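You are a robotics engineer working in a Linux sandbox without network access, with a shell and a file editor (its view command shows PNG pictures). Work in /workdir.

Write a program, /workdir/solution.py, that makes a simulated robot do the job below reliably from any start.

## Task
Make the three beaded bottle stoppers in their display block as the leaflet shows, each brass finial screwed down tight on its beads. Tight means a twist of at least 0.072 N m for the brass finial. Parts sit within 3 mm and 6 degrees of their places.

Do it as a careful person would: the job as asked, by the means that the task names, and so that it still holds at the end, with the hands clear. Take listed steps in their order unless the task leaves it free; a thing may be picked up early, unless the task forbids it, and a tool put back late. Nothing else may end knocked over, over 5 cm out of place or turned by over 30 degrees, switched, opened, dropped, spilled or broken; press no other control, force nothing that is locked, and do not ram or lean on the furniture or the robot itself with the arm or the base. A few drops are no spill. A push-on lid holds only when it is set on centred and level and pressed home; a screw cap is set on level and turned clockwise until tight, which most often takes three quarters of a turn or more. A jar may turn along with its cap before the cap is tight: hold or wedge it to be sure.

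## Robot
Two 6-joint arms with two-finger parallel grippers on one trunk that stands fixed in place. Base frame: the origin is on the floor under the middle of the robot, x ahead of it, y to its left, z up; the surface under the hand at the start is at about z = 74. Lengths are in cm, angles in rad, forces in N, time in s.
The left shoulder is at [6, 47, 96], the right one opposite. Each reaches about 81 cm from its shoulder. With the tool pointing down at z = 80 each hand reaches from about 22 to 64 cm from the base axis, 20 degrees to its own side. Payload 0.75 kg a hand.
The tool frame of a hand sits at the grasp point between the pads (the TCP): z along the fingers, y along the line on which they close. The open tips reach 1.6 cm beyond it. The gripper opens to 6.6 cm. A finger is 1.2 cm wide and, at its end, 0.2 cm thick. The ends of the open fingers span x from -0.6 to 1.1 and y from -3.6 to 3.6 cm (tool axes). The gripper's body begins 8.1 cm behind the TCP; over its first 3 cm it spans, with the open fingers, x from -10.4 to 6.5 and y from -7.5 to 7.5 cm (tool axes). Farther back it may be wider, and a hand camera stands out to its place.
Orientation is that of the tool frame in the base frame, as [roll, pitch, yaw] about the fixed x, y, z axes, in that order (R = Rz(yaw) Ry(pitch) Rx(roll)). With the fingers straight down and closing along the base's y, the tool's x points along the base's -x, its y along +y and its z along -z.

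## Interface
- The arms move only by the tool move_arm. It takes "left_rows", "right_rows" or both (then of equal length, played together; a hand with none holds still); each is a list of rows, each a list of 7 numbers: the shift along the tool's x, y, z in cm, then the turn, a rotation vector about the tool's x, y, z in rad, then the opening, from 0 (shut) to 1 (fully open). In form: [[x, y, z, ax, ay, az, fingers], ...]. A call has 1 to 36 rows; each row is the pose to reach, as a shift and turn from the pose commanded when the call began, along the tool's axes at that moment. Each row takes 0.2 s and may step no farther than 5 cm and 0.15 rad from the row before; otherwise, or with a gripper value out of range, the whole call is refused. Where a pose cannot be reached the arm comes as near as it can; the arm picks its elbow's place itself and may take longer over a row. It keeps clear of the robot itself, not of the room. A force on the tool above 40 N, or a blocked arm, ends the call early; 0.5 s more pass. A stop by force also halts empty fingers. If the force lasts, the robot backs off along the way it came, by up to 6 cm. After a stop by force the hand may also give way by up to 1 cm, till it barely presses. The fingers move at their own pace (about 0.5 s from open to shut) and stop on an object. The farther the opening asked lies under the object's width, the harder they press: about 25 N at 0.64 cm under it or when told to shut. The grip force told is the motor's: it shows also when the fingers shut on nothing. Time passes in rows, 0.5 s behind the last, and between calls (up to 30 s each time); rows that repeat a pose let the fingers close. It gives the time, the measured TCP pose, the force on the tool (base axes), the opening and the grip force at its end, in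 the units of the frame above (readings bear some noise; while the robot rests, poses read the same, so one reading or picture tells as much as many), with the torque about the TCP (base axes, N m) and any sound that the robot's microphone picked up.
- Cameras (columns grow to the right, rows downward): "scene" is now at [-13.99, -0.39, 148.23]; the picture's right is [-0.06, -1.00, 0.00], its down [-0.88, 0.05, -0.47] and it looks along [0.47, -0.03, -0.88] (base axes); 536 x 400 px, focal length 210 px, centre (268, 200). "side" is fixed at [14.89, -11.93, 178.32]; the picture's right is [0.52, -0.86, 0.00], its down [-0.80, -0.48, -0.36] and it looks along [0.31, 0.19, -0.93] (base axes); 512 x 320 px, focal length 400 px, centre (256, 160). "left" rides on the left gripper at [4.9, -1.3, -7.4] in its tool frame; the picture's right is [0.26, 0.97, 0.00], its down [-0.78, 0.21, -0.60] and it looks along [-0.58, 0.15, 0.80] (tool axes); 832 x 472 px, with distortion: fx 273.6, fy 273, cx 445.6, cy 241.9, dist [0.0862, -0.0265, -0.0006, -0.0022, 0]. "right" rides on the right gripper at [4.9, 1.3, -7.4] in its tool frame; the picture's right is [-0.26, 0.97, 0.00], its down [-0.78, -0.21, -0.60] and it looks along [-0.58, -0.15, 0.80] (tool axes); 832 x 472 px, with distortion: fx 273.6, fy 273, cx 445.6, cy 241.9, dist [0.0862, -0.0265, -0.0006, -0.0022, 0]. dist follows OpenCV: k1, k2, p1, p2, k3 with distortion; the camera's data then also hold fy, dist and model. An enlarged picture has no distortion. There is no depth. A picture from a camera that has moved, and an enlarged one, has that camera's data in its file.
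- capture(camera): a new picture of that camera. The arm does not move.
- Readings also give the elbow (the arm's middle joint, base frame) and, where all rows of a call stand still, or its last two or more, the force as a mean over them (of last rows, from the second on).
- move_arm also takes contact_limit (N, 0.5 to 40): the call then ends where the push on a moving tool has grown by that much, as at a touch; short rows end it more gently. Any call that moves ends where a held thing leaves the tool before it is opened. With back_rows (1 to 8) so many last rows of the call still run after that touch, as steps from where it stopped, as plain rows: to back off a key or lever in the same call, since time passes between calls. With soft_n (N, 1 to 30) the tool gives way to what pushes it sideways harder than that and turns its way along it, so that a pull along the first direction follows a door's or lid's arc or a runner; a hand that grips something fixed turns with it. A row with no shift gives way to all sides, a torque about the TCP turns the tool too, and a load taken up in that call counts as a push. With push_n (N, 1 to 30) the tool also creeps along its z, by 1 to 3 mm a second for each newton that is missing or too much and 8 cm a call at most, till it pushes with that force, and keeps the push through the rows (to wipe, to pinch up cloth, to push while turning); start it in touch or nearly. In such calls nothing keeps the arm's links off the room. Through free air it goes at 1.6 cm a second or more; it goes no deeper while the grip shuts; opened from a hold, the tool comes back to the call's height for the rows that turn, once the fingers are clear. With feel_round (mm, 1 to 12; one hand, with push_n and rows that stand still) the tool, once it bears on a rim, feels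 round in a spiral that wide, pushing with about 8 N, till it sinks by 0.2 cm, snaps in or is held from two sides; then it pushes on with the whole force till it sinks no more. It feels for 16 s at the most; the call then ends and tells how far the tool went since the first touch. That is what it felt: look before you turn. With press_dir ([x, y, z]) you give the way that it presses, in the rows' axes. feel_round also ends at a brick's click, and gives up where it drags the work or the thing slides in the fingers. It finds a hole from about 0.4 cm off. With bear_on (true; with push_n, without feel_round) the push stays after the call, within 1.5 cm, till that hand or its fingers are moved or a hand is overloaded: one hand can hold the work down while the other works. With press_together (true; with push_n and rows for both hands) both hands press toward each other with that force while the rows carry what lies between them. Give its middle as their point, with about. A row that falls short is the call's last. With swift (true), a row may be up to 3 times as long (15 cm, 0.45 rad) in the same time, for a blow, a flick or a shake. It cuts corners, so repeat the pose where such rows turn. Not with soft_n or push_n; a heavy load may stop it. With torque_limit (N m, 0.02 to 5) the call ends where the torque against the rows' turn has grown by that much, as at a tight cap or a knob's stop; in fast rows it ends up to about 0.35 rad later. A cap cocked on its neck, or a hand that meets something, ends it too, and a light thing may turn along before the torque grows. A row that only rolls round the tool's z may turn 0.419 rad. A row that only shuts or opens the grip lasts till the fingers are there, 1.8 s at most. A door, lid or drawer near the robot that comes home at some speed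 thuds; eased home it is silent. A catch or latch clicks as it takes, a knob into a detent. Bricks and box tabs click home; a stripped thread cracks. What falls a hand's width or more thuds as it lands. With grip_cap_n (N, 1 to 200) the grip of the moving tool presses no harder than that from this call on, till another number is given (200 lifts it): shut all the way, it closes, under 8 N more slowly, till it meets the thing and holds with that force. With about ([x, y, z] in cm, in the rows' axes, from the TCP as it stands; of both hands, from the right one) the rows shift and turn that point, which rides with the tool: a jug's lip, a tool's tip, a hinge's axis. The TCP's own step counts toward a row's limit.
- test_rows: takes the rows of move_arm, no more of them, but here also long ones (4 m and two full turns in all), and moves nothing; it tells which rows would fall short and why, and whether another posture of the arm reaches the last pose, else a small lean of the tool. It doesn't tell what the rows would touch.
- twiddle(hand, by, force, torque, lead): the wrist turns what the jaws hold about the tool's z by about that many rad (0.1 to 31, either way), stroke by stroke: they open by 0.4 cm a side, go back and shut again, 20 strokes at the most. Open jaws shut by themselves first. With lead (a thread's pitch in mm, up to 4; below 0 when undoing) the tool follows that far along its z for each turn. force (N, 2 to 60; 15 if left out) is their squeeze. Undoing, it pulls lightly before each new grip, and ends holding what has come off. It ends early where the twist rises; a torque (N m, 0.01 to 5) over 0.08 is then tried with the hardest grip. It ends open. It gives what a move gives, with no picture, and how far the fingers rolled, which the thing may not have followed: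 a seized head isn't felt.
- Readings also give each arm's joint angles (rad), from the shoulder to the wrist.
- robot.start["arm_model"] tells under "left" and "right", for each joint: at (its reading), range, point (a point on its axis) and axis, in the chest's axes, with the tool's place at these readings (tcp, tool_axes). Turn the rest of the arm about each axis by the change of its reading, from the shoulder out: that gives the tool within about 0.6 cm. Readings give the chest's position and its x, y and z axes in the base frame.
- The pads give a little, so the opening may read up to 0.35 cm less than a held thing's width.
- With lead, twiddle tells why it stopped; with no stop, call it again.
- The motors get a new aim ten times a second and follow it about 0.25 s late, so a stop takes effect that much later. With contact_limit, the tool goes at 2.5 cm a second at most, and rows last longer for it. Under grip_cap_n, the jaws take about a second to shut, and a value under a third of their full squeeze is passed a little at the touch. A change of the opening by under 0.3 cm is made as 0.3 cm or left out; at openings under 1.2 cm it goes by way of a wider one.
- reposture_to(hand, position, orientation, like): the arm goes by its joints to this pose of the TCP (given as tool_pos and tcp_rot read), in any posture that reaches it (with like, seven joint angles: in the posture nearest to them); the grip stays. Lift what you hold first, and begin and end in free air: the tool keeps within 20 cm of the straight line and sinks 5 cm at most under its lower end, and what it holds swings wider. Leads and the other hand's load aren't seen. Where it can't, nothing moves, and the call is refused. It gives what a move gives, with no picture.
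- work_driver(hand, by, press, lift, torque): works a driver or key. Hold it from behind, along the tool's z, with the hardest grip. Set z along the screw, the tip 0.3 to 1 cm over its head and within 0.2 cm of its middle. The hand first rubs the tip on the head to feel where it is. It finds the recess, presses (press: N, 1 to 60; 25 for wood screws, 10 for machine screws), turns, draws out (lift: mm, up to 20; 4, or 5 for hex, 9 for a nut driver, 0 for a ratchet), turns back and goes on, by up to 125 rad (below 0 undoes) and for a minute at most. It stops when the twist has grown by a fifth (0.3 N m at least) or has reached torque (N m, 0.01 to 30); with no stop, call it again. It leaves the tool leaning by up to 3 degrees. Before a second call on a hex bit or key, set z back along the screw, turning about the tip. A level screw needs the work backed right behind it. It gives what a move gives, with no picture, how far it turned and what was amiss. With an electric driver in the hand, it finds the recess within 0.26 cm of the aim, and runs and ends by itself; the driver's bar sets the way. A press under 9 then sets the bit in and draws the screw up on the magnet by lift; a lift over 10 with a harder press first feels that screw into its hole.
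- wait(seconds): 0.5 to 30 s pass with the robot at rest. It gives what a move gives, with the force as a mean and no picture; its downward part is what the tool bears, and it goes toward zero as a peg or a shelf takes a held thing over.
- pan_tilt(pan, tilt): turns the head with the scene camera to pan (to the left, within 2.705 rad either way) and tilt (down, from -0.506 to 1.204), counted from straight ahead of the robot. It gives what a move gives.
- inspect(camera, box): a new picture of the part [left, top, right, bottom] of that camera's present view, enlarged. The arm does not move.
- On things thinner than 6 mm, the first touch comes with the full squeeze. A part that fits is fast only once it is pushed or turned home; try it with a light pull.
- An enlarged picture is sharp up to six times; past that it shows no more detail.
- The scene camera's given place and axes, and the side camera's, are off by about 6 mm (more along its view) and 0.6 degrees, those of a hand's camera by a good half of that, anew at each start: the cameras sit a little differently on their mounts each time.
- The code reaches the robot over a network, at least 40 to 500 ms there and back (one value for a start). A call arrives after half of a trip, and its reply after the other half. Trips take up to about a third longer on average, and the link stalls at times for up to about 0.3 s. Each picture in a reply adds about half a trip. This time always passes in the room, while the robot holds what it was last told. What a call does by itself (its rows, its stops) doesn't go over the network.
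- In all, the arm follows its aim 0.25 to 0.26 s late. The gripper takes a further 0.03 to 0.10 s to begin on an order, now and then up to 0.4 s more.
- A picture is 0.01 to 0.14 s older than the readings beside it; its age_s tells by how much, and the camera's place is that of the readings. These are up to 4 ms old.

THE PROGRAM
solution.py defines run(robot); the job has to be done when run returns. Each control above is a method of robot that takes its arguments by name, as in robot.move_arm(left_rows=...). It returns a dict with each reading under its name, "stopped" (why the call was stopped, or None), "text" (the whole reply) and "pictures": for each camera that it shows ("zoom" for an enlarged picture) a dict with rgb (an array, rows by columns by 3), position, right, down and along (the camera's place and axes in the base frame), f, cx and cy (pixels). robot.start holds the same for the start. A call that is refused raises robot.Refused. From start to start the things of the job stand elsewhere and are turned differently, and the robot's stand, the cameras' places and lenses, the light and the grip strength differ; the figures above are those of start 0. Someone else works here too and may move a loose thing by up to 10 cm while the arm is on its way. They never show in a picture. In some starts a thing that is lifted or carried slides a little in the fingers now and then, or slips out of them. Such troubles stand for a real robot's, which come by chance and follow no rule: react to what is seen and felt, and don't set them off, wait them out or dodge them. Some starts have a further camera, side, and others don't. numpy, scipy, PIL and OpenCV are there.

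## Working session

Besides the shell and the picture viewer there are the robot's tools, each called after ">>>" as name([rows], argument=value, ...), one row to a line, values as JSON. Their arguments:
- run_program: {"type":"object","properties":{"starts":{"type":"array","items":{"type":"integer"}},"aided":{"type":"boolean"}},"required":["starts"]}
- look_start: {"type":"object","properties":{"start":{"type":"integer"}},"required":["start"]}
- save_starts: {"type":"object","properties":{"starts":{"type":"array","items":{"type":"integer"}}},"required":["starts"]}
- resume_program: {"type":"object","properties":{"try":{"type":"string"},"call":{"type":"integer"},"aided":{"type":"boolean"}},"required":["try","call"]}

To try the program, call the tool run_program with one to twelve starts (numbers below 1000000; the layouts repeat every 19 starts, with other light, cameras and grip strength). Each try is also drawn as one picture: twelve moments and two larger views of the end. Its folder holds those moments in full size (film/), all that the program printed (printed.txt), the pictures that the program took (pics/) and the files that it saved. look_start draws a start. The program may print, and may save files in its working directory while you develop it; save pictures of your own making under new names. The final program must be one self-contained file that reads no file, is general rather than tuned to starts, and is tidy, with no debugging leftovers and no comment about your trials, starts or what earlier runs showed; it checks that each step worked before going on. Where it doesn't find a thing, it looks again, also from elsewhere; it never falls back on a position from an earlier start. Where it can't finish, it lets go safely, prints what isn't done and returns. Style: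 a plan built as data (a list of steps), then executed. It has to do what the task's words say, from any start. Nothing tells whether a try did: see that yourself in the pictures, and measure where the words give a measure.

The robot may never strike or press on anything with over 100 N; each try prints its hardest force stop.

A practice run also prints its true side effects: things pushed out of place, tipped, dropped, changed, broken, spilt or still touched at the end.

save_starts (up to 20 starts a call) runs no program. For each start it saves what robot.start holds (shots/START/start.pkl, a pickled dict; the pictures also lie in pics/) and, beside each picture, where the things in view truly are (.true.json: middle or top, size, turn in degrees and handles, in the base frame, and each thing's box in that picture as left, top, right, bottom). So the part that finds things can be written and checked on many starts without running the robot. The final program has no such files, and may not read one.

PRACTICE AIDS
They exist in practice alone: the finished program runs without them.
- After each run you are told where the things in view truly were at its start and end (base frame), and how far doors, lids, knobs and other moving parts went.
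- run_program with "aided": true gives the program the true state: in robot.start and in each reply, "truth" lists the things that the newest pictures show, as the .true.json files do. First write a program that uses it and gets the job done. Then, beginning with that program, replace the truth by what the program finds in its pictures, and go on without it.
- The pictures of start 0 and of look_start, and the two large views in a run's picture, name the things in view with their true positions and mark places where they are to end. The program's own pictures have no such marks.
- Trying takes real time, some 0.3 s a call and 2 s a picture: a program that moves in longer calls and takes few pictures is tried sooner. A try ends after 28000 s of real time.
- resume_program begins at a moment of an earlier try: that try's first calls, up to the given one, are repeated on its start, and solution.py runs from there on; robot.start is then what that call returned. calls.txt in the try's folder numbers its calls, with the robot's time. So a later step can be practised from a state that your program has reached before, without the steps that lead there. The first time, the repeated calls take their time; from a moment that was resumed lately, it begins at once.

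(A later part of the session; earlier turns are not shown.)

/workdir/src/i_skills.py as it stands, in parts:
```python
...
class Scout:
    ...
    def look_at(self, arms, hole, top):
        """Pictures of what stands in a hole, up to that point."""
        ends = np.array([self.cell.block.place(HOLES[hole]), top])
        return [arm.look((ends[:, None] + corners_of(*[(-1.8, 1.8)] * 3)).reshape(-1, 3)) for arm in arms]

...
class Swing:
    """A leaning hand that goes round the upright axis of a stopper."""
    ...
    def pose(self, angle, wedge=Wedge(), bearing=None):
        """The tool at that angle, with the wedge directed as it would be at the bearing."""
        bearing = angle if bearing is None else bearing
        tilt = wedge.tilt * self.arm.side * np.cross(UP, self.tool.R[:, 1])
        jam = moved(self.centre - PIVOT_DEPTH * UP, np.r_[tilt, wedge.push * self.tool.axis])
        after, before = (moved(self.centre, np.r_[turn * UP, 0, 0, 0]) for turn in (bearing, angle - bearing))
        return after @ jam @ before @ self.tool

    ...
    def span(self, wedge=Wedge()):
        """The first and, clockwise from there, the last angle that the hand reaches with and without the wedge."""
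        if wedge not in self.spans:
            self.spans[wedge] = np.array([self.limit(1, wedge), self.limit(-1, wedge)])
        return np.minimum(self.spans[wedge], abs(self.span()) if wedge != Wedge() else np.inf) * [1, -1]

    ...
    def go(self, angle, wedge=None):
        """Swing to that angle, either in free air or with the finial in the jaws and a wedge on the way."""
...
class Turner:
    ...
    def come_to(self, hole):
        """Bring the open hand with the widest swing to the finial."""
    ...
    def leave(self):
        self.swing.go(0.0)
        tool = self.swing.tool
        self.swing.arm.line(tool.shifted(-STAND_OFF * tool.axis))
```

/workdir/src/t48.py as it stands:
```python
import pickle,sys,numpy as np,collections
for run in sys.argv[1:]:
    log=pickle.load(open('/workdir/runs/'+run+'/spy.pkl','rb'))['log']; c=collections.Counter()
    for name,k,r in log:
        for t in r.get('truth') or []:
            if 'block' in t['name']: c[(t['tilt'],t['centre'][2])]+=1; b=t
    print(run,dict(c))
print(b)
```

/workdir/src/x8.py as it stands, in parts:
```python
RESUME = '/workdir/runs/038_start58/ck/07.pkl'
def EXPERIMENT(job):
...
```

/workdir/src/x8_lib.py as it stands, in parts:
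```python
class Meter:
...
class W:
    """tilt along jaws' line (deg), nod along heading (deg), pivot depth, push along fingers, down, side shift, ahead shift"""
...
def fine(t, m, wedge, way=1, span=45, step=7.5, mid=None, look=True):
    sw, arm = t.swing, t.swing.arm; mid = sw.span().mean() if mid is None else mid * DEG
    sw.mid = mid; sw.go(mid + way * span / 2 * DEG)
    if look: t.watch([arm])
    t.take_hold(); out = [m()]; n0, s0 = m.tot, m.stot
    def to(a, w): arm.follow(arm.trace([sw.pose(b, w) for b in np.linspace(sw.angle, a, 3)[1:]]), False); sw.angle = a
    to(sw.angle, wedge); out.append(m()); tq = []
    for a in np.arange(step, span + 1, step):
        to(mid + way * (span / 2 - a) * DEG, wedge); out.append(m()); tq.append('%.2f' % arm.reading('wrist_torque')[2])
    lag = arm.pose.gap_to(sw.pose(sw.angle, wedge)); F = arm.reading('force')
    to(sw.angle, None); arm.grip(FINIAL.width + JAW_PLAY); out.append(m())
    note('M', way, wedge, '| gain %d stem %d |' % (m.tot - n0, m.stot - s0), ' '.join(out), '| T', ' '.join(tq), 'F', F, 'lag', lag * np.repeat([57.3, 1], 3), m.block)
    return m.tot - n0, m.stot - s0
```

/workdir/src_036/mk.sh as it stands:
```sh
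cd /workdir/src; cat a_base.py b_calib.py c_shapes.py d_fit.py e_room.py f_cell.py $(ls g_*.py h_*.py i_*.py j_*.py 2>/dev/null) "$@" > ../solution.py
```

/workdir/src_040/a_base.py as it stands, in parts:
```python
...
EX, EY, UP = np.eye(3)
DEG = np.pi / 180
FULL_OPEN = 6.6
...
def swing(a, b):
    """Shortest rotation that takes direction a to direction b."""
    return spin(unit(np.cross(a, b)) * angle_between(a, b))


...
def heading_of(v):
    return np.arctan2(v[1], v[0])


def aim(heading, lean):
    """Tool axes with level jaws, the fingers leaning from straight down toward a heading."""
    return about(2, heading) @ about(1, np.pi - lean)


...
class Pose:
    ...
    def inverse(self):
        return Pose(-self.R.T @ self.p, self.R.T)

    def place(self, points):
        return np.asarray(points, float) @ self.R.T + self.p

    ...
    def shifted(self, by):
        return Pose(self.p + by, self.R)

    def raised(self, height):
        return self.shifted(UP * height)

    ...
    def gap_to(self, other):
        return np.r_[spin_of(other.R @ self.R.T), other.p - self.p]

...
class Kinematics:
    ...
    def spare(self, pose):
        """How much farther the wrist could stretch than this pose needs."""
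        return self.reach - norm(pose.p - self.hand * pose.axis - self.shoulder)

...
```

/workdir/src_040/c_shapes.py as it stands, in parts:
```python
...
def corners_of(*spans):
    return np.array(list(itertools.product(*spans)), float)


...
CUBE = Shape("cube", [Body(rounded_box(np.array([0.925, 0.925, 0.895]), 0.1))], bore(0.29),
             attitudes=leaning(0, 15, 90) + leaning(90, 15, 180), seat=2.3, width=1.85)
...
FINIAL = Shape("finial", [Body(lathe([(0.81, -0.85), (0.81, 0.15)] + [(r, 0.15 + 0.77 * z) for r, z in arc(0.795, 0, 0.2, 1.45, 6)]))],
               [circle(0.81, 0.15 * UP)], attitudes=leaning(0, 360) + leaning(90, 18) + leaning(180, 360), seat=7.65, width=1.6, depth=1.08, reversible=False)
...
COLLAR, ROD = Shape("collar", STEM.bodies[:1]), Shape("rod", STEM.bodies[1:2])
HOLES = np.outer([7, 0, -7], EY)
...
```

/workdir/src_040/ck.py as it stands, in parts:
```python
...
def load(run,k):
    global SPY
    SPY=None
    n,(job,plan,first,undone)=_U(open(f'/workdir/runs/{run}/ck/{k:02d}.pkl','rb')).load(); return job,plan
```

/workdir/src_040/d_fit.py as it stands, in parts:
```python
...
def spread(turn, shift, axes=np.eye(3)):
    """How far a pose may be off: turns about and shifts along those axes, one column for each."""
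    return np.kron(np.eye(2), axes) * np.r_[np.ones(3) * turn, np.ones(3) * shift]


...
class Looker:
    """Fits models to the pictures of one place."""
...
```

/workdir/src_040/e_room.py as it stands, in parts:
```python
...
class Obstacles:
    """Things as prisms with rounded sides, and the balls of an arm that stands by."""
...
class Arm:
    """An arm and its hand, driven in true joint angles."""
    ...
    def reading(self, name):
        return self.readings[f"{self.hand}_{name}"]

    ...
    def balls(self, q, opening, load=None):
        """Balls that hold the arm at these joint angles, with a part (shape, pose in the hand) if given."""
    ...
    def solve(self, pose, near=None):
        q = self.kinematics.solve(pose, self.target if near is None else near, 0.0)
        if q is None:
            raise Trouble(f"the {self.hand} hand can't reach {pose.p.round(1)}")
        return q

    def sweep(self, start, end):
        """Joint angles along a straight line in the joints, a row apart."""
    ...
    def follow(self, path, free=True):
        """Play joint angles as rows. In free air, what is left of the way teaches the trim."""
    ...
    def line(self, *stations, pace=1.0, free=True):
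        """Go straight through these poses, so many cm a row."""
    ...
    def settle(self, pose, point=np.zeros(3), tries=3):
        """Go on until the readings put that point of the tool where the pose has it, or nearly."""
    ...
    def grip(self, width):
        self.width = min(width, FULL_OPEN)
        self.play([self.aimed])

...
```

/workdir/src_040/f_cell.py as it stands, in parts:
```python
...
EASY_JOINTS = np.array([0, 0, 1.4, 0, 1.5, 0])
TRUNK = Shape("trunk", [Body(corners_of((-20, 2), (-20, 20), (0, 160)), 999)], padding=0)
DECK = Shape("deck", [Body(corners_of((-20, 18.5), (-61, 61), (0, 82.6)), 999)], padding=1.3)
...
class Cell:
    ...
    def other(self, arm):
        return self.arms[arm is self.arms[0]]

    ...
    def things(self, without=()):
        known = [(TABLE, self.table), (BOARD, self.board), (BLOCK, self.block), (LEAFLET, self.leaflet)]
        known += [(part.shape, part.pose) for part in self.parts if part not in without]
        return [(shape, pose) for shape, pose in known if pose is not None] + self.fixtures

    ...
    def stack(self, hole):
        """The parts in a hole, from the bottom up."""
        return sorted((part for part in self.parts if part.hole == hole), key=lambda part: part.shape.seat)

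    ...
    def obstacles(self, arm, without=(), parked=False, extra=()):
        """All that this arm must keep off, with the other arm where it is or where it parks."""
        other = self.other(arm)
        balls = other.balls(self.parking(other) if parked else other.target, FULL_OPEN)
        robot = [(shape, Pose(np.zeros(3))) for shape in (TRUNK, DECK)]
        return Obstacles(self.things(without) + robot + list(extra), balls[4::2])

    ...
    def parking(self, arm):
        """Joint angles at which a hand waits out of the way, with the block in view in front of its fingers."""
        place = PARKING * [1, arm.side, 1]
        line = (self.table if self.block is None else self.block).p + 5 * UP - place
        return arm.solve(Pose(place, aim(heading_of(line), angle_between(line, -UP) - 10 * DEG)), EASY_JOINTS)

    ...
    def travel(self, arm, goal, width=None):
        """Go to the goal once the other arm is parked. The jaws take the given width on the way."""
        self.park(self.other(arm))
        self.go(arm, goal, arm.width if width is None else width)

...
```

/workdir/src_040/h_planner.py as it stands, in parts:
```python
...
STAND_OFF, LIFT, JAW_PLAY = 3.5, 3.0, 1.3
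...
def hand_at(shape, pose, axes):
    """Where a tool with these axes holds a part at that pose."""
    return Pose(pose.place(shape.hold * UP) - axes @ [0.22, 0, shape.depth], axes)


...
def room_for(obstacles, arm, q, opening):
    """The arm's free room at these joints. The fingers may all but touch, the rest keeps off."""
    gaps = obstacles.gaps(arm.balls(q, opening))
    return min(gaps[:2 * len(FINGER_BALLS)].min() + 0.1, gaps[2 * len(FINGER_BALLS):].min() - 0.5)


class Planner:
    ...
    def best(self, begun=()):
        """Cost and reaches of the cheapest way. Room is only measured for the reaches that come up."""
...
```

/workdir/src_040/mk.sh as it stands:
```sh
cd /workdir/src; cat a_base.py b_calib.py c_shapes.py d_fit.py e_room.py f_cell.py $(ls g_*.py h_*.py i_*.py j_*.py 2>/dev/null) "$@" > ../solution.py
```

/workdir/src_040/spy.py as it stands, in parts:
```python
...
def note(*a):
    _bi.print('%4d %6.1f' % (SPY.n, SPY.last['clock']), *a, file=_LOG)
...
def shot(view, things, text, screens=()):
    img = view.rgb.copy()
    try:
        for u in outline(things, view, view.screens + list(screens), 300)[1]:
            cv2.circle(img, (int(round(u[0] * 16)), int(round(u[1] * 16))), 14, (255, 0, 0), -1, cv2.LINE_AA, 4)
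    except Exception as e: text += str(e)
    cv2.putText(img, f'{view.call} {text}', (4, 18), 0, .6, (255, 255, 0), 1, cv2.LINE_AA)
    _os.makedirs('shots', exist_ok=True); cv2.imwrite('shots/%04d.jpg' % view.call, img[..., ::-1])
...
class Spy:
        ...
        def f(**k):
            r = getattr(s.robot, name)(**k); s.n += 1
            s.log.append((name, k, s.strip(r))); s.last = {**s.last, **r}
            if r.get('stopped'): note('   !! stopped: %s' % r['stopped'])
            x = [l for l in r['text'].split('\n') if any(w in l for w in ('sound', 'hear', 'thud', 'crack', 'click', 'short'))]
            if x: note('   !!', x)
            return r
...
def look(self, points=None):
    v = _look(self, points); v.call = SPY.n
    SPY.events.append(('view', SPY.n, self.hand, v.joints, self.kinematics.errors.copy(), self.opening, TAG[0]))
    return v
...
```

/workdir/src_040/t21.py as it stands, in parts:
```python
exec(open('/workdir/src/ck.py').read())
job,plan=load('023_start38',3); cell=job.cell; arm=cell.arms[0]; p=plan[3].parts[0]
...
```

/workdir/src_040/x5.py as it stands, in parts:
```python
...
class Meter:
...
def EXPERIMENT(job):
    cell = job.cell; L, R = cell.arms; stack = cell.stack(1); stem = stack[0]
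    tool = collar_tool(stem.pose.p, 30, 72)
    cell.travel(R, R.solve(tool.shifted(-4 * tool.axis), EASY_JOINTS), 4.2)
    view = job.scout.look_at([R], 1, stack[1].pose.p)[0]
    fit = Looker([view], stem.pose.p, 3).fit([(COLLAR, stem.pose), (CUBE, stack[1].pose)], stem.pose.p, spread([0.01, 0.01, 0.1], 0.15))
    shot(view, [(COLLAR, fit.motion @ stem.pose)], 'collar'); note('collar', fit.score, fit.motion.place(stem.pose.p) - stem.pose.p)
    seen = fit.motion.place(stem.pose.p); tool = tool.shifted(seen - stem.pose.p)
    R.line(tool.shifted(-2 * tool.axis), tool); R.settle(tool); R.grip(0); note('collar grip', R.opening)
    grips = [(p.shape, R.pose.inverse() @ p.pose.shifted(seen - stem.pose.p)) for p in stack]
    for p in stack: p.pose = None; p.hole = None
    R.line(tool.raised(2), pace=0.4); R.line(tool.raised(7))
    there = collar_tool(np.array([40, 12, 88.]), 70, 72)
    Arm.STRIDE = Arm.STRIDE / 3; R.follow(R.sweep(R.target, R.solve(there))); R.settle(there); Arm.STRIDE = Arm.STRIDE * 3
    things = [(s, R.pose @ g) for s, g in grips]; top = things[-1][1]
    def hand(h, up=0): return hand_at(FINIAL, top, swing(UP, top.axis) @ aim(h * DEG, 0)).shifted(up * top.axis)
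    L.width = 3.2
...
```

```bash
cd /workdir/runs; grep -E " M |Error" 042_start58/log.txt | cut -c14- | sed -E 's/ lag \[[^]]*\]//; s/\/2\.[0-9]+\/t.,.//' | cut -c1-250; python3 ../src/t48.py 042_start58 | head -1
```

```text
 1 tilt=6,push=0.5,side=0.6 | gain 0 stem 40 | 2186/0/1.43/t0,0 2185/2/1.46/t4,4 2186/13/1.46/t4,4 2186/26/1.46/t4,4 2186/41/1.43/t4,4 2186/40 | T 0.00 0.07 0.17 F [-6.6, 1.6, 4.1] [[52.1, 10.9, 77.3]]
 1 tilt=-6,push=0.5,side=-0.6 | gain 0 stem 45 | 2186/40/1.43/t0,0 2186/39/1.46/t4,4 2186/53/1.46/t3,3 2186/67/1.46/t3,3 2187/82/1.49/t4,4 2186/85 | T 0.07 0.10 0.04 F [-4.1, 6.4, 5.2] [[52.1, 10.9, 77.3]]
 1 tilt=6,push=0.5,side=1.2 | gain 1 stem 20 | 2186/85/1.43/t0,0 2187/86/1.46/t4,4 2187/92/1.49/t4,4 2187/105/1.49/t5,5 2188/106/1.49/t5,5 2187/105 | T 0.03 0.08 0.12 F [-7.6, 1.5, 3.5] [[52.2, 10.9, 77.3]]
 1 tilt=-6,push=0.5,side=-1.2 | gain 30 stem 3 | 2187/105/1.49/t0,0 2187/103/1.49/t5,5 2193/107/1.49/t4,4 2202/107/1.46/t4,4 2216/107/1.46/t4,4 2217/108 | T 0.03 0.03 0.05 F [-4.8, 7.8, 3.1] [[52.2, 10.9, 77.3]]
 1 tilt=6,push=0.5,side=1.2 | gain 0 stem 23 | 2216/108/1.43/t0,0 2217/108/1.46/t4,4 2216/112/1.46/t4,4 2217/126/1.46/t5,5 2217/131/1.49/t5,5 2216/131 | T 0.05 0.05 0.16 F [-7.0, 1.2, 4.3] [[52.2, 10.9, 77.3]]
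 1 tilt=-6,push=0.5,side=-1.2 | gain 0 stem 22 | 2217/130/1.49/t0,0 2216/130/1.49/t4,4 2217/141/1.52/t4,4 2217/151/1.52/t4,4 2217/151/1.46/t4,4 2217/152 | T 0.06 0.05 0.11 F [-3.3, 6.0, 3.9] [[52.2, 10.9, 77.3]]
 1 tilt=6,push=0.5,side=1.8 | gain 0 stem 3 | 2217/152/1.43/t0,0 2217/152/1.46/t5,5 2216/155/1.49/t5,5 2216/156/1.49/t5,5 2217/157/1.46/t5,5 2217/155 | T 0.09 0.09 0.10 F [-6.7, -0.4, 4.0] [[52.2, 10.9, 77.3]]
 1 tilt=-6,push=0.5,side=-1.8 | gain 0 stem 27 | 2217/155/1.46/t0,0 2217/152/1.46/t4,4 2217/158/1.46/t4,4 2217/172/1.46/t4,4 2217/179/1.49/t4,4 2217/182 | T 0.14 0.04 0.14 F [-2.4, 7.4, 4.7] [[52.2, 10.9, 77.3]]
 1 tilt=9,push=0.5,side=1.2 | gain 0 stem 13 | 2217/182/1.46/t0,0 2217/185/1.49/t4,4 2217/189/1.52/t5,5 2217/194/1.49/t5,5 2217/196/1.46/t5,5 2217/195 | T -0.05 0.02 0.21 F [-6.9, 0.7, 5.1] [[52.2, 10.9, 77.3]]
 1 tilt=-9,push=0.5,side=-1.2 | gain 0 stem 27 | 2217/195/1.43/t0,0 2217/194/1.46/t4,4 2217/201/1.49/t4,4 2218/207/1.55/t4,4 2218/218/1.55/t4,4 2217/222 | T 0.16 0.05 0.16 F [-2.4, 7.5, 3.7] [[52.2, 10.9, 77.3]]
 -1 tilt=6,push=0.5,side=1.5 | gain -14 stem -11 | 2217/222/1.49/t0,0 2217/224/1.49/t5,5 2216/219/1.46/t5,5 2212/214/1.43/t5,6 2203/214/1.46/t5,5 2203/211 | T -0.06 -0.08 -0.14 F [-8.4, 3.0, 4.7] [[52.3, 10.9, 77.3]]
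 -1 tilt=-6,push=0.5,side=-1.5 | gain -1 stem -19 | 2203/211/1.43/t0,0 2203/210/1.46/t4,4 2203/197/1.46/t4,4 2203/191/1.49/t4,4 2202/190/1.49/t4,4 2202/192 | T 0.04 -0.09 -0.06 F [-1.7, 6.0, 4.4] [[52.3, 10.9, 77.3]]
 -1 tilt=6,push=0.5,side=1.5 | gain -1 stem -22 | 2203/191/1.49/t0,0 2202/194/1.49/t5,5 2202/193/1.46/t5,5 2201/187/1.46/t5,5 2202/172/1.46/t5,5 2202/169 | T -0.08 -0.08 -0.11 F [-9.1, 2.0, 5.5] [[52.3, 10.9, 77.3]]
 -1 tilt=-6,push=0.5,side=-1.5 | gain -50 stem 3 | 2202/169/1.46/t0,0 2201/168/1.46/t4,4 2186/168/1.46/t4,4 2169/169/1.46/t4,4 2153/170/1.46/t4,4 2152/172 | T 0.00 -0.01 -0.04 F [-2.5, 7.8, 3.6] [[52.3, 10.8, 77.3]]
 1 tilt=4,down=0.5,side=1.5 | gain 39 stem 4 | 2152/172/1.46/t0,0 2152/173/1.43/t4,4 2165/174/1.43/t5,5 2179/175/1.43/t4,4 2191/177/1.43/t4,4 2191/176 | T 0.02 0.07 0.13 F [-7.2, 1.1, 3.9] [[52.3, 10.8, 77.3]]
 1 tilt=-4,down=0.5,side=-1.5 | gain 33 stem 11 | 2191/176/1.43/t0,0 2191/175/1.43/t4,4 2198/181/1.43/t4,4 2212/182/1.43/t4,4 2225/184/1.46/t4,4 2224/187 | T 0.04 0.03 0.07 F [-3.4, 6.9, 4.4] [[52.3, 10.8, 77.3]]
 1 tilt=4,down=0.5,side=1.5 | gain 0 stem 43 | 2224/187/1.43/t1,1 2224/189/1.43/t4,4 2223/202/1.43/t4,4 2224/216/1.43/t4,4 2224/231/1.43/t4,4 2224/230 | T -0.01 0.05 0.08 F [-7.5, 1.3, 3.8] [[52.3, 10.8, 77.3]]
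 1 tilt=-4,down=0.5,side=-1.5 | gain 0 stem 41 | 2224/230/1.43/t0,0 2224/228/1.43/t3,3 2224/243/1.43/t4,4 2224/256/1.46/t3,3 2224/268/1.46/t3,3 2224/271 | T 0.09 0.01 0.21 F [-2.6, 6.1, 5.1] [[52.3, 10.8, 77.3]]
 1 tilt=12,push=0.5 | gain 47 stem 2 | 2224/271/1.46/t0,0 2224/273/1.49/t4,5 2240/273/1.49/t5,5 2256/274/1.49/t5,5 2271/275/1.49/t5,5 2271/273 | T -0.05 0.04 0.07 F [-7.8, 2.0, 5.6] [[52.4, 10.8, 77.3]]
 1 tilt=-12,push=0.5 | gain 45 stem 3 | 2270/273/1.43/t0,0 2271/271/1.49/t4,4 2286/272/1.52/t4,4 2301/273/1.52/t4,4 2315/275/1.52/t4,4 2315/276 | T 0.10 0.04 0.01 F [-5.2, 7.9, 6.1] [[52.4, 10.8, 77.3]]
 1 tilt=7,push=0.2,side=1.5 | gain 0 stem 35 | 2315/276/1.43/t0,0 2315/278/1.46/t5,4 2315/288/1.46/t5,5 2315/301/1.46/t4,4 2315/312/1.49/t5,5 2315/311 | T 0.06 0.02 0.23 F [-5.5, -0.3, 2.3] [[52.4, 10.8, 77.3]]
 1 tilt=-7,push=0.2,side=-1.5 | gain 0 stem 23 | 2315/311/1.46/t0,0 2315/310/1.46/t5,5 2315/318/1.49/t4,4 2315/333/1.52/t4,4 2315/334/1.52/t5,5 2315/334 | T 0.11 0.11 0.07 F [-2.9, 5.6, 3.3] [[52.4, 10.8, 77.3]]
 -1 tilt=6,push=0.5,side=1.5 | gain 0 stem -18 | 2315/334/1.49/t0,0 2314/335/1.49/t4,4 2315/324/1.49/t4,4 2315/318/1.52/t5,5 2315/316/1.46/t4,4 2315/316 | T -0.14 -0.06 -0.05 F [-7.8, 1.7, 4.4] [[52.4, 10.8, 77.3]]
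 -1 tilt=-6,push=0.5,side=-1.5 | gain 0 stem -13 | 2314/316/1.46/t0,0 2314/315/1.46/t4,4 2315/306/1.46/t4,4 2315/303/1.49/t4,4 2315/301/1.49/t4,4 2314/303 | T -0.05 -0.14 -0.13 F [-1.8, 6.9, 4.3] [[52.4, 10.8, 77.3]]
 -1 tilt=6,push=0.5,side=1.5 | gain -14 stem -9 | 2314/303/1.49/t1,1 2314/306/1.49/t4,4 2314/305/1.46/t5,5 2306/303/1.46/t5,6 2300/297/1.46/t6,6 2300/294 | T -0.08 -0.14 -0.05 F [-8.6, 1.6, 4.5] [[52.4, 10.8, 77.3]]
 -1 tilt=-6,push=0.5,side=-1.5 | gain -1 stem -20 | 2300/294/1.43/t0,0 2300/292/1.46/t4,4 2299/281/1.46/t4,4 2299/275/1.49/t4,4 2300/271/1.49/t4,4 2299/274 | T -0.05 -0.05 -0.03 F [-3.6, 7.9, 4.6] [[52.4, 10.8, 77.3]]
 1 tilt=6,push=0.5,side=1.2 | gain 17 stem 12 | 2299/274/1.49/t0,0 2300/276/1.49/t4,4 2303/286/1.49/t5,5 2304/287/1.49/t5,5 2316/288/1.49/t5,5 2316/286 | T 0.05 0.03 0.06 F [-8.4, 1.2, 4.8] [[52.5, 10.8, 77.3]]
 1 tilt=-6,push=0.5,side=-1.2 | gain 1 stem 29 | 2315/286/1.49/t1,1 2316/284/1.46/t4,4 2316/289/1.46/t3,3 2316/300/1.46/t4,4 2316/311/1.49/t4,4 2316/315 | T 0.13 0.06 0.14 F [-3.0, 7.0, 4.9] [[52.5, 10.8, 77.3]]
 1 tilt=6,push=0.5,side=1.2 | gain 0 stem 18 | 2316/315/1.46/t0,1 2316/316/1.46/t4,4 2316/329/1.46/t5,5 2316/334/1.49/t5,5 2316/335/1.49/t4,4 2316/333 | T 0.03 0.11 0.13 F [-5.8, -0.8, 3.7] [[52.5, 10.8, 77.3]]
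 1 tilt=-6,push=0.5,side=-1.2 | gain -1 stem 29 | 2316/333/1.49/t0,0 2316/331/1.49/t4,4 2316/334/1.46/t4,4 2316/345/1.46/t4,4 2315/358/1.46/t4,4 2315/362 | T 0.16 0.01 0.11 F [-2.3, 7.4, 3.7] [[52.5, 10.7, 77.3]]
042_start58 {(0, 77.3): 282, (1, 77.3): 3, (1, 77.4): 5, (2, 77.4): 1}
```

```bash
cd /workdir/src; cat f_cell.py; cat ck.py; sed -n 1,75p h_planner.py
```

```text
# ---------------------------------------------------------------- work place

TRAVEL_GAP = 2.0
PARKING = np.array([32, 41, 103])
EASY_JOINTS = np.array([0, 0, 1.4, 0, 1.5, 0])
TRUNK = Shape("trunk", [Body(corners_of((-20, 2), (-20, 20), (0, 160)), 999)], padding=0)
DECK = Shape("deck", [Body(corners_of((-20, 18.5), (-61, 61), (0, 82.6)), 999)], padding=1.3)
UNEXPLORED = Shape("unexplored", [Body(corners_of((0, 99), (-99, 99), (0, 83)), 999)])


@dataclass(eq=False)
class Part:
    shape: Shape
    colour: str
    pose: Pose = None
    hole: int = None
    last_seen: np.ndarray = None

    def __str__(self):
        return f"{self.colour} {self.shape.name}"

    def lose(self):
        if self.pose is not None:
            self.last_seen, self.pose, self.hole = self.pose.p, None, None


class Cell:
    """Both arms and what is known of the table, with the ways between its things."""

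    def __init__(self, robot, parts):
        readings = {key: value for key, value in robot.start.items() if key != "pictures"}
        self.arms = [Arm(robot, hand, readings) for hand in HANDS]
        self.parts, self.block, self.board, self.leaflet = parts, None, None, None
        self.fixtures = [(UNEXPLORED, Pose(np.zeros(3)))]
        self.table = Pose(np.array([60, 0, TABLE_HEIGHT]))

    def other(self, arm):
        return self.arms[arm is self.arms[0]]

    def ground(self, places):
        """Height of the surface at these places."""
        height = self.table.p[2]
        for shape, pose in ((BOARD, self.board), (BLOCK, self.block)):
            offsets = (np.asarray(places)[..., :2] - pose.p[:2]) @ pose.R[:2, :2]
            height = np.where(np.all(abs(offsets) < shape.bodies[0].half[:2] + 0.3, axis=-1), pose.p[2], height)
        return height

    def things(self, without=()):
        known = [(TABLE, self.table), (BOARD, self.board), (BLOCK, self.block), (LEAFLET, self.leaflet)]
        known += [(part.shape, part.pose) for part in self.parts if part not in without]
        return [(shape, pose) for shape, pose in known if pose is not None] + self.fixtures

    def screens(self, without=()):
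        """The things that can hide a part from a camera."""
        return [(shape, pose) for shape, pose in self.things(without) if shape not in (TABLE, BOARD, LEAFLET, REST)]

    def seat(self, shape, hole):
        return self.block.place(HOLES[hole] + shape.seat * UP)

    def stack(self, hole):
        """The parts in a hole, from the bottom up."""
        return sorted((part for part in self.parts if part.hole == hole), key=lambda part: part.shape.seat)

    def mouth(self, hole, shape):
        """Where a part meets its hole or its rod."""
        return self.block.place(HOLES[hole] + (shape is not STEM) * (STEM.seat + STEM.top) * UP)

    def laid(self, shape, pose):
        """How a part comes to rest that is let go just over the board."""
        return shape.standing(pose.p, rested(shape, pose, 0.45).R, self.board.p[2])

    def obstacles(self, arm, without=(), parked=False, extra=()):
        """All that this arm must keep off, with the other arm where it is or where it parks."""
        other = self.other(arm)
        balls = other.balls(self.parking(other) if parked else other.target, FULL_OPEN)
        robot = [(shape, Pose(np.zeros(3))) for shape in (TRUNK, DECK)]
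        return Obstacles(self.things(without) + robot + list(extra), balls[4::2])

    def station(self, arm, x, y, z, heading, lean):
        """Joint angles for a place that is given for the left hand, in cm and degrees."""
        pose = Pose(np.array([x, arm.side * y, z], float), aim(arm.side * heading * DEG, lean * DEG))
        return arm.solve(pose, EASY_JOINTS)

    def parking(self, arm):
        """Joint angles at which a hand waits out of the way, with the block in view in front of its fingers."""
        place = PARKING * [1, arm.side, 1]
        line = (self.table if self.block is None else self.block).p + 5 * UP - place
        return arm.solve(Pose(place, aim(heading_of(line), angle_between(line, -UP) - 10 * DEG)), EASY_JOINTS)

    def route(self, arm, goal, opening):
        """The shortest of some sweeps to the goal that stay clear, directly or over higher places.

        Near an end that is in a tight place the gap may be small, but it should grow with the distance.
        """
        obstacles, kinematics = self.obstacles(arm), arm.kinematics

        def gap(q):
            return obstacles.gaps(arm.balls(q, opening, arm.load)).min()

        def exits(q):
            tool = kinematics.tool(q)
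            shifts = [4 * UP, 8 * UP, 14 * UP, -2.5 * tool.axis, 5 * UP - 2.5 * tool.axis]
            ways = [kinematics.solve(tool.shifted(shift), q) for shift in shifts]
            ways += [q - [0, angle, 0, 0, 0, 0] for angle in (0.12, 0.25, 0.45)]
            return [q] + [way for way in ways if way is not None and abs(way - q).max() < 1]

        def clear(i, j, growth):
            if (i, j, growth) not in known:
                path = np.array([stops[i]] + arm.sweep(stops[i], stops[j]))
                known[i, j, growth] = all(
                    gap(q) >= min(TRAVEL_GAP, *(free - 0.1 + growth * norm(kinematics.tool(q).p - place) for place, free in ends))
                    for q in np.r_[path[1:], (path[1:] + path[:-1]) / 2])
            return known[i, j, growth]

        ends, known = [(kinematics.tool(q).p, gap(q)) for q in (arm.target, goal)], {}
        outs, ins = exits(arm.target), exits(goal)
        stops = outs + ins + [self.parking(arm)]
        ways = [list(dict.fromkeys([0, i, *home, j, len(outs)])) for home in ([], [len(stops) - 1])
                for i in range(len(outs)) for j in range(len(outs), len(outs) + len(ins))]
        ways = sorted(([*zip(way, way[1:])] for way in ways), key=lambda legs: sum(norm(stops[i] - stops[j]) + 0.1 for i, j in legs))
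        for growth, legs in itertools.product((0.15, 0.05, 0.0), ways):
            if all(clear(i, j, growth) for i, j in legs):
                return [q for i, j in legs for q in arm.sweep(stops[i], stops[j])]
        raise Trouble(f"no clear way for the {arm.hand} arm")

    def travel(self, arm, goal, width=None):
        """Go to the goal once the other arm is parked. The jaws take the given width on the way."""
        self.park(self.other(arm))
        self.go(arm, goal, arm.width if width is None else width)

    def go(self, arm, goal, width):
        path = self.route(arm, goal, max(arm.opening, width))
        arm.width = width
        arm.follow(path)
        if abs(arm.joints - goal).max() > 0.5:
            arm.target = arm.joints
            arm.shunned.append(goal)
            arm.reposture(goal)

    def park(self, arm):
        home = self.parking(arm)
        if abs(arm.target - home).max() > 0.1:
            self.go(arm, home, FULL_OPEN)

    def draw_back(self):
        """Open the hands that are at work and draw them back along their fingers."""
        for arm in self.arms:
            if self.obstacles(arm).gaps(arm.balls(arm.joints, arm.opening)).min() < 1.0:
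                arm.load = None
                arm.grip(max(arm.opening + 0.8, arm.width))
                arm.line(arm.pose.shifted(-3.0 * arm.pose.axis))
# load a checkpoint offline
import glob,os,sys
os.chdir('/tmp')
for f in sorted(glob.glob('/workdir/src/[a-j]_*.py'))+['/workdir/src/spy.py','/workdir/src/dv.py']: exec(compile(open(f).read(),f,'exec'))
def load(run,k):
    global SPY
    SPY=None
    n,(job,plan,first,undone)=_U(open(f'/workdir/runs/{run}/ck/{k:02d}.pkl','rb')).load(); return job,plan


# ------------------------------------------------------------ planning grips

LEANS = np.arange(-35, 51, 5) * DEG
HEADINGS = np.arange(-180, 180, 15) * DEG
STAND_OFF, LIFT, JAW_PLAY = 3.5, 3.0, 1.3
HOVER = 1.2


def hand_at(shape, pose, axes):
    """Where a tool with these axes holds a part at that pose."""
    return Pose(pose.place(shape.hold * UP) - axes @ [0.22, 0, shape.depth], axes)


def release_of(shape):
    """Height over its seat at which a part is let go."""
    return {STEM: 0.55, FINIAL: 0.45}.get(shape, 0.25)


@dataclass
class Reach:
    """A hand with a part between its jaws. Its joints are those at the part, drawn back, and lifted.

    A snug reach, for a part in a tight place, holds it with the very tips and opens the jaws less.
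    """
    arm: Arm
    lean: float
    tool: Pose
    part: Pose
    lift: float = LIFT
    cost: float = 0.0
    final: bool = False
    seats: bool = False
    snug: bool = False
    joints: list = None

    @property
    def grip(self):
        return self.tool.inverse() @ self.part

    def opening(self, shape):
        return shape.width + JAW_PLAY - 0.4 * self.snug

    def is_near(self):
        """Whether the arm stands about where this reach begins."""
        return abs(self.joints[1] - self.arm.target).max() < 0.22

    def solve(self):
        """Whether the arm can do it. Stretched and twisted postures add to the cost, as do those that have failed."""
        kinematics = self.arm.kinematics
        poses = [self.tool, self.tool.shifted(-STAND_OFF * self.tool.axis), self.tool.raised(self.lift)]
        spare, self.joints = min(map(kinematics.spare, poses)), []
        for pose in poses if spare > 0.4 else []:
            q = kinematics.solve(pose, self.joints[0] if self.joints else EASY_JOINTS)
            if q is not None and abs(q[4]) > 0.2 and all(abs(q - other).max() < 0.8 for other in self.joints):
                self.joints.append(q)
        if len(self.joints) < 3:
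            return False
        roll, bend, twist = abs(self.joints[0][3:])
        self.cost += (0.25 * max(2.5 - spare, 0) + 0.08 * (roll + twist) + max(0.5 - bend, 0)
                      + 0.4 * abs(self.lean - 30 * DEG))
        self.cost += sum(4 * max(1 - abs(q - self.joints).max(1).min() / 0.7, 0) for q in self.arm.shunned)
        return True


def room_for(obstacles, arm, q, opening):
    """The arm's free room at these joints. The fingers may all but touch, the rest keeps off."""
    gaps = obstacles.gaps(arm.balls(q, opening))
    return min(gaps[:2 * len(FINGER_BALLS)].min() + 0.1, gaps[2 * len(FINGER_BALLS):].min() - 0.5)


class Planner:
    """Finds the cheapest row of picks and puts that brings a part to a hole, or just out of the way.
```

```bash
cd /workdir/src; ls ../runs/036_start69/ck ../runs/036_start61/ck | tr '\n' ' '; cat > t49.py <<'EOF'
exec(open('/workdir/src/ck.py').read())
def collar_tool(p,h,lean,hold=-1.2,depth=0.95):
    ax=aim(h*DEG,lean*DEG); return Pose(p+hold*UP-ax@[0.22,0,depth],ax)
def holds(cell,arm,hole):
    stem=cell.stack(hole)[0]; K=arm.kinematics; out=[]
    obs=cell.obstacles(arm,[stem,cell.stack(hole)[1]],parked=True)
    for lean in (45,55,62,68,74):
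        for h in range(-180,180,10):
            tool=collar_tool(stem.pose.p,h,lean); q=K.solve(tool,EASY_JOINTS)
            if q is None or K.spare(tool)<0.4 or abs(q[4])<0.15: continue
            if room_for(obs,arm,q,3.8)>0.05: out.append((lean,h,q))
    return out
for run in sys.argv[1:]:
    for k,hole in ((7,1),(13,0),(19,2)):
        try: job,plan=load(run,k)
        except Exception as e: print(run,k,'-'); continue
        cell=job.cell
        if len(cell.stack(hole))<5: continue
        res=[]
        for arm in cell.arms:
            H=holds(cell,arm,hole); other=cell.other(arm); pose=cell.stack(hole)[-1].pose; best=[]
            for lean,h,q in H[::max(len(H)//6,1)]:
                obs=Obstacles(cell.things(cell.stack(hole))+[(s,Pose(np.zeros(3))) for s in (TRUNK,DECK)],arm.balls(q,2.8)[4::2]-[0,0,0,1.2])
                b=0
                for l2,aside in itertools.product((30,40,50),(0,-30,30,-60,60)):
                    tool=hand_at(FINIAL,pose,aim(heading_of(pose.p-other.kinematics.shoulder)+aside*DEG,l2*DEG))
                    sw=Swing(cell,other,tool,pose.p,hole); sw.obstacles=obs; b=max(b,round(np.ptp(sw.span())/DEG))
                    if b>=60: break
                best.append((b,lean,h))
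            res.append('%s holds n=%d best %s'%(arm.hand[0],len(H),max(best,default=None)))
        print(run,cell.block.p[:2].round(),hole,res,flush=True)
EOF
timeout 550 python3 t49.py 038_start58 038_start57 038_start63 038_start66 036_start69 036_start61 2>&1 | tail -20
```

```text
../runs/036_start61/ck: 00.pkl 01.pkl 02.pkl 03.pkl 04.pkl 05.pkl 06.pkl 07.pkl 08.pkl 09.pkl 10.pkl 11.pkl 12.pkl 13.pkl 14.pkl 15.pkl 16.pkl 17.pkl 18.pkl 19.pkl 20.pkl  ../runs/036_start69/ck: 00.pkl 01.pkl 02.pkl 03.pkl 04.pkl 05.pkl 06.pkl 07.pkl 08.pkl 09.pkl 10.pkl 11.pkl 12.pkl 13.pkl 14.pkl 15.pkl 16.pkl 17.pkl 18.pkl 19.pkl 20.pkl 038_start58 [52. 12.] 1 ['l holds n=20 best (22, 62, -50)', 'r holds n=5 best (75, 68, 50)']
038_start58 [52. 12.] 0 ['l holds n=32 best (0, 68, 20)', 'r holds n=0 best None']
038_start58 [52. 12.] 2 ['l holds n=12 best (30, 68, -30)', 'r holds n=18 best (82, 68, 70)']
038_start57 [52.  1.] 1 ['l holds n=14 best (45, 68, -40)', 'r holds n=12 best (52, 68, 40)']
038_start57 [52.  1.] 0 ['l holds n=30 best (30, 68, -110)', 'r holds n=4 best (60, 68, 30)']
038_start57 [52.  1.] 2 ['l holds n=6 best (52, 68, -30)', 'r holds n=27 best (60, 68, 80)']
038_start63 [58. -4.] 1 ['l holds n=7 best (45, 68, -50)', 'r holds n=14 best (52, 62, 50)']
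038_start63 [58. -4.] 0 ['l holds n=22 best (30, 68, -80)', 'r holds n=4 best (45, 68, 30)']
038_start63 [58. -4.] 2 ['l holds n=0 best None', 'r holds n=25 best (0, 68, 90)']
038_start66 [47. -4.] 1 ['l holds n=12 best (68, 68, -50)', 'r holds n=17 best (75, 68, 50)']
038_start66 [47. -4.] 0 ['l holds n=30 best (105, 68, -120)', 'r holds n=9 best (60, 68, 30)']
038_start66 [47. -4.] 2 ['l holds n=4 best (75, 68, -30)', 'r holds n=33 best (45, 68, 100)']
036_start69 [52. 21.] 1 ['l holds n=19 best (0, 68, 50)', 'r holds n=0 best None']
036_start69 [52. 21.] 0 ['l holds n=32 best (0, 68, 20)', 'r holds n=0 best None']
036_start69 [52. 21.] 2 ['l holds n=16 best (0, 68, 30)', 'r holds n=0 best None']
036_start61 [52. -4.] 1 ['l holds n=6 best (60, 62, -50)', 'r holds n=15 best (52, 68, 50)']
036_start61 [52. -4.] 0 ['l holds n=24 best (75, 68, -100)', 'r holds n=7 best (60, 68, 30)']
036_start61 [52. -4.] 2 ['l holds n=2 best (60, 68, -30)', 'r holds n=30 best (0, 68, 70)']
```

```bash
cd /workdir/src; cat > x10.py <<'EOF'
RESUME = '/workdir/runs/038_start58/ck/07.pkl'
def collar_tool(p,h,lean,hold=-1.2,depth=0.95):
    ax=aim(h*DEG,lean*DEG); return Pose(p+hold*UP-ax@[0.22,0,depth],ax)
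def EXPERIMENT(job):
    cell = job.cell; L, R = cell.arms; stack = cell.stack(1); stem = stack[0]; t = job.turner
    t.come_to(1); m = Meter(job, 1, 2186); m(); offset = t.swing.centre - np.array(m.f['centre']); t.leave()
    tool = collar_tool(stem.pose.p, 50, 68)
    cell.travel(R, R.solve(tool.shifted(-3 * tool.axis), EASY_JOINTS), 4.2)
    view = job.scout.look_at([R], 1, stack[1].pose.p)[0]
    fit = Looker([view], stem.pose.p, 3).fit([(COLLAR, stem.pose), (CUBE, stack[1].pose)], stem.pose.p, spread([0.01, 0.01, 0.1], 0.15))
    shot(view, [(COLLAR, fit.motion @ stem.pose)], 'collar'); note('collar', fit.score, fit.motion.place(stem.pose.p) - stem.pose.p)
    seen = fit.motion.place(stem.pose.p); tool = tool.shifted(seen - stem.pose.p)
    R.line(tool.shifted(-2 * tool.axis), tool); R.settle(tool); R.grip(0); note('collar grip', R.opening, m(), m.f)
    centre = np.array(m.f['centre']) + offset; pose = Pose(centre); best = []
    obs = Obstacles(cell.things(stack) + [(s, Pose(np.zeros(3))) for s in (TRUNK, DECK)], R.balls(R.target, 2.8)[4::2] - [0, 0, 0, 1.0])
    for l2, aside in itertools.product((30, 40), (0, -30, 30)):
        sw = Swing(cell, L, hand_at(FINIAL, pose, aim(heading_of(centre - L.kinematics.shoulder) + aside * DEG, l2 * DEG)), centre, 1); sw.obstacles = obs
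        best.append((np.ptp(sw.span()) - l2 / 100, sw))
    t.swing = sw = max(best, key=lambda b: b[0])[1]; note('span', sw.span() / DEG, sw.tool.axis)
    sw.angle = sw.span().mean(); start = sw.pose(sw.angle)
    L.width = FINIAL.width + JAW_PLAY
    L.follow(L.sweep(L.target, L.solve(start.shifted(-7 * start.axis), EASY_JOINTS))); L.line(start.shifted(-3 * start.axis), start)
    for n in (4, -6, 3):
        for _ in range(abs(n)): fine(t, m, W(), np.sign(n), step=11.25, look=False)
    sw.go(sw.span().mean()); L.line(start.shifted(-7 * start.axis)); L.width = FULL_OPEN; L.follow(L.sweep(L.target, cell.parking(L)))
    grips = [(p.shape, R.pose.inverse() @ p.pose.shifted(seen - stem.pose.p)) for p in stack]
    for p in stack: p.pose = None; p.hole = None
    R.line(tool.raised(2), pace=0.4); R.line(tool.raised(7))
    there = collar_tool(np.array([40, 12, 88.]), 70, 68)
    Arm.STRIDE = Arm.STRIDE / 3; R.follow(R.sweep(R.target, R.solve(there))); R.settle(there); Arm.STRIDE = Arm.STRIDE * 3
    things = [(s, R.pose @ g) for s, g in grips]; top = things[-1][1]
    def hand(h, up=0): return hand_at(FINIAL, top, swing(UP, top.axis) @ aim(h * DEG, 0)).shifted(up * top.axis)
    L.width = 3.2
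    L.follow(L.sweep(L.target, L.solve(hand(-90, 9), EASY_JOINTS))); L.line(hand(-90, 3))
    views = []
    for h in (-90, -150):
        L.line(hand(h, 3)); views.append(L.look(top.p + corners_of((-2, 2), (-2, 2), (-7, 1))))
    fit = Looker(views, top.p - 2 * UP, 5, R.look().screens).fit(things[1:], top.p, spread(0.03, 0.3))
    for v in views: shot(v, [(s, fit.motion @ p) for s, p in things], '%.2f' % fit.score)
    note('fit', fit.score, top.gap_to(fit.motion @ top)); top = fit.motion @ top
    if fit.score < 0.35: return
    cell.block = Pose(L.pose.p - HOLES[1])
    def true_top(): m(); return np.array(m.f['centre'])
    offset = top.p - true_top()
    def stroke(a, b):
        top.p = true_top() + offset
        L.line(hand(a)); L.settle(hand(a)); L.grip(0); out, tq = [m()], []
        for h in np.linspace(a, b, 5)[1:]:
            L.line(hand(h), free=False); out.append(m()); tq.append('%.2f' % L.reading('wrist_torque')[2])
        L.grip(2.8); note('M rig', ' '.join(out), '| T', ' '.join(tq))
    L.line(hand(-90, 3))
    for n in (-4, 6, -3):
        for _ in range(abs(n)): stroke(*(-90, -135)[::np.sign(n)])
EOF
sh mk.sh spy.py x8_lib.py x10.py; cd ..; python3 -c "import solution"
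```

```text
(no output)
```

>>> resume_program(try="038_start58", call=358, aided=true)

```text
start 58: the program ran to its end; ended at 1099 s after 255 calls; force stops 0; side effects: stopper stem is still touched; picture: runs/043_start58/film.png
truly, at the start (base frame, cm): stopper stem middle [52.1, -8.0, 76.5], turned -90.0 degrees; teal cube bead middle [55.6, 47.0, 76.1], turned 34.0 degrees; white round bead middle [43.2, 46.3, 76.1], turned -75.0 degrees; pink barrel bead middle [35.1, 13.1, 76.1], turned -33.0 degrees; stopper stem middle [52.1, -14.2, 76.5], turned -90.0 degrees; purple cube bead middle [51.5, 27.2, 76.1], turned -86.0 degrees; yellow round bead middle [59.0, 10.7, 76.1], turned -2.0 degrees; teal barrel bead middle [48.5, 46.5, 76.1], turned -120.0 degrees; stopper stem middle [52.1, -20.4, 76.5], turned -90.0 degrees; pink cube bead middle [60.4, 30.2, 76.1], turned 26.0 degrees; blue round bead middle [28.6, 53.3, 75.1], turned 125.0 degrees; white barrel bead middle [50.4, 33.8, 76.1], turned 13.0 degrees; brass finial middle [54.1, -25.9, 76.1], turned 45.0 degrees; brass finial middle [41.4, 6.2, 76.1], turned 14.0 degrees; brass finial middle [29.6, 12.0, 76.1], turned 93.0 degrees; beige project board middle [45.5, 11.0, 75.1], turned -90.0 degrees
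truly, at the end (base frame, cm): stopper stem middle [52.1, -8.0, 76.5], turned -90.0 degrees; teal cube bead middle [55.7, 47.0, 76.1], turned 34.0 degrees; white round bead middle [43.3, 46.3, 76.1], turned -76.0 degrees; pink barrel bead middle [35.1, 13.1, 76.1], turned -33.0 degrees; stopper stem middle [52.1, -14.2, 76.5], turned -90.0 degrees; purple cube bead middle [40.5, 11.6, 88.5], turned 96.0 degrees; yellow round bead middle [40.6, 11.5, 90.3], turned -175.0 degrees; teal barrel bead middle [40.6, 11.6, 92.1], turned 155.0 degrees; stopper stem middle [40.5, 11.6, 88.3], turned -171.0 degrees; pink cube bead middle [60.4, 30.2, 76.1], turned 25.0 degrees; blue round bead middle [28.6, 53.3, 75.1], turned 125.0 degrees; white barrel bead middle [50.4, 33.8, 76.1], turned 13.0 degrees; brass finial middle [54.1, -25.9, 76.1], turned 45.0 degrees; brass finial middle [40.6, 11.5, 93.9], turned -28.0 degrees; brass finial middle [29.6, 12.0, 76.1], turned 93.0 degrees; beige project board middle [45.5, 11.0, 75.1], turned -90.0 degrees
```

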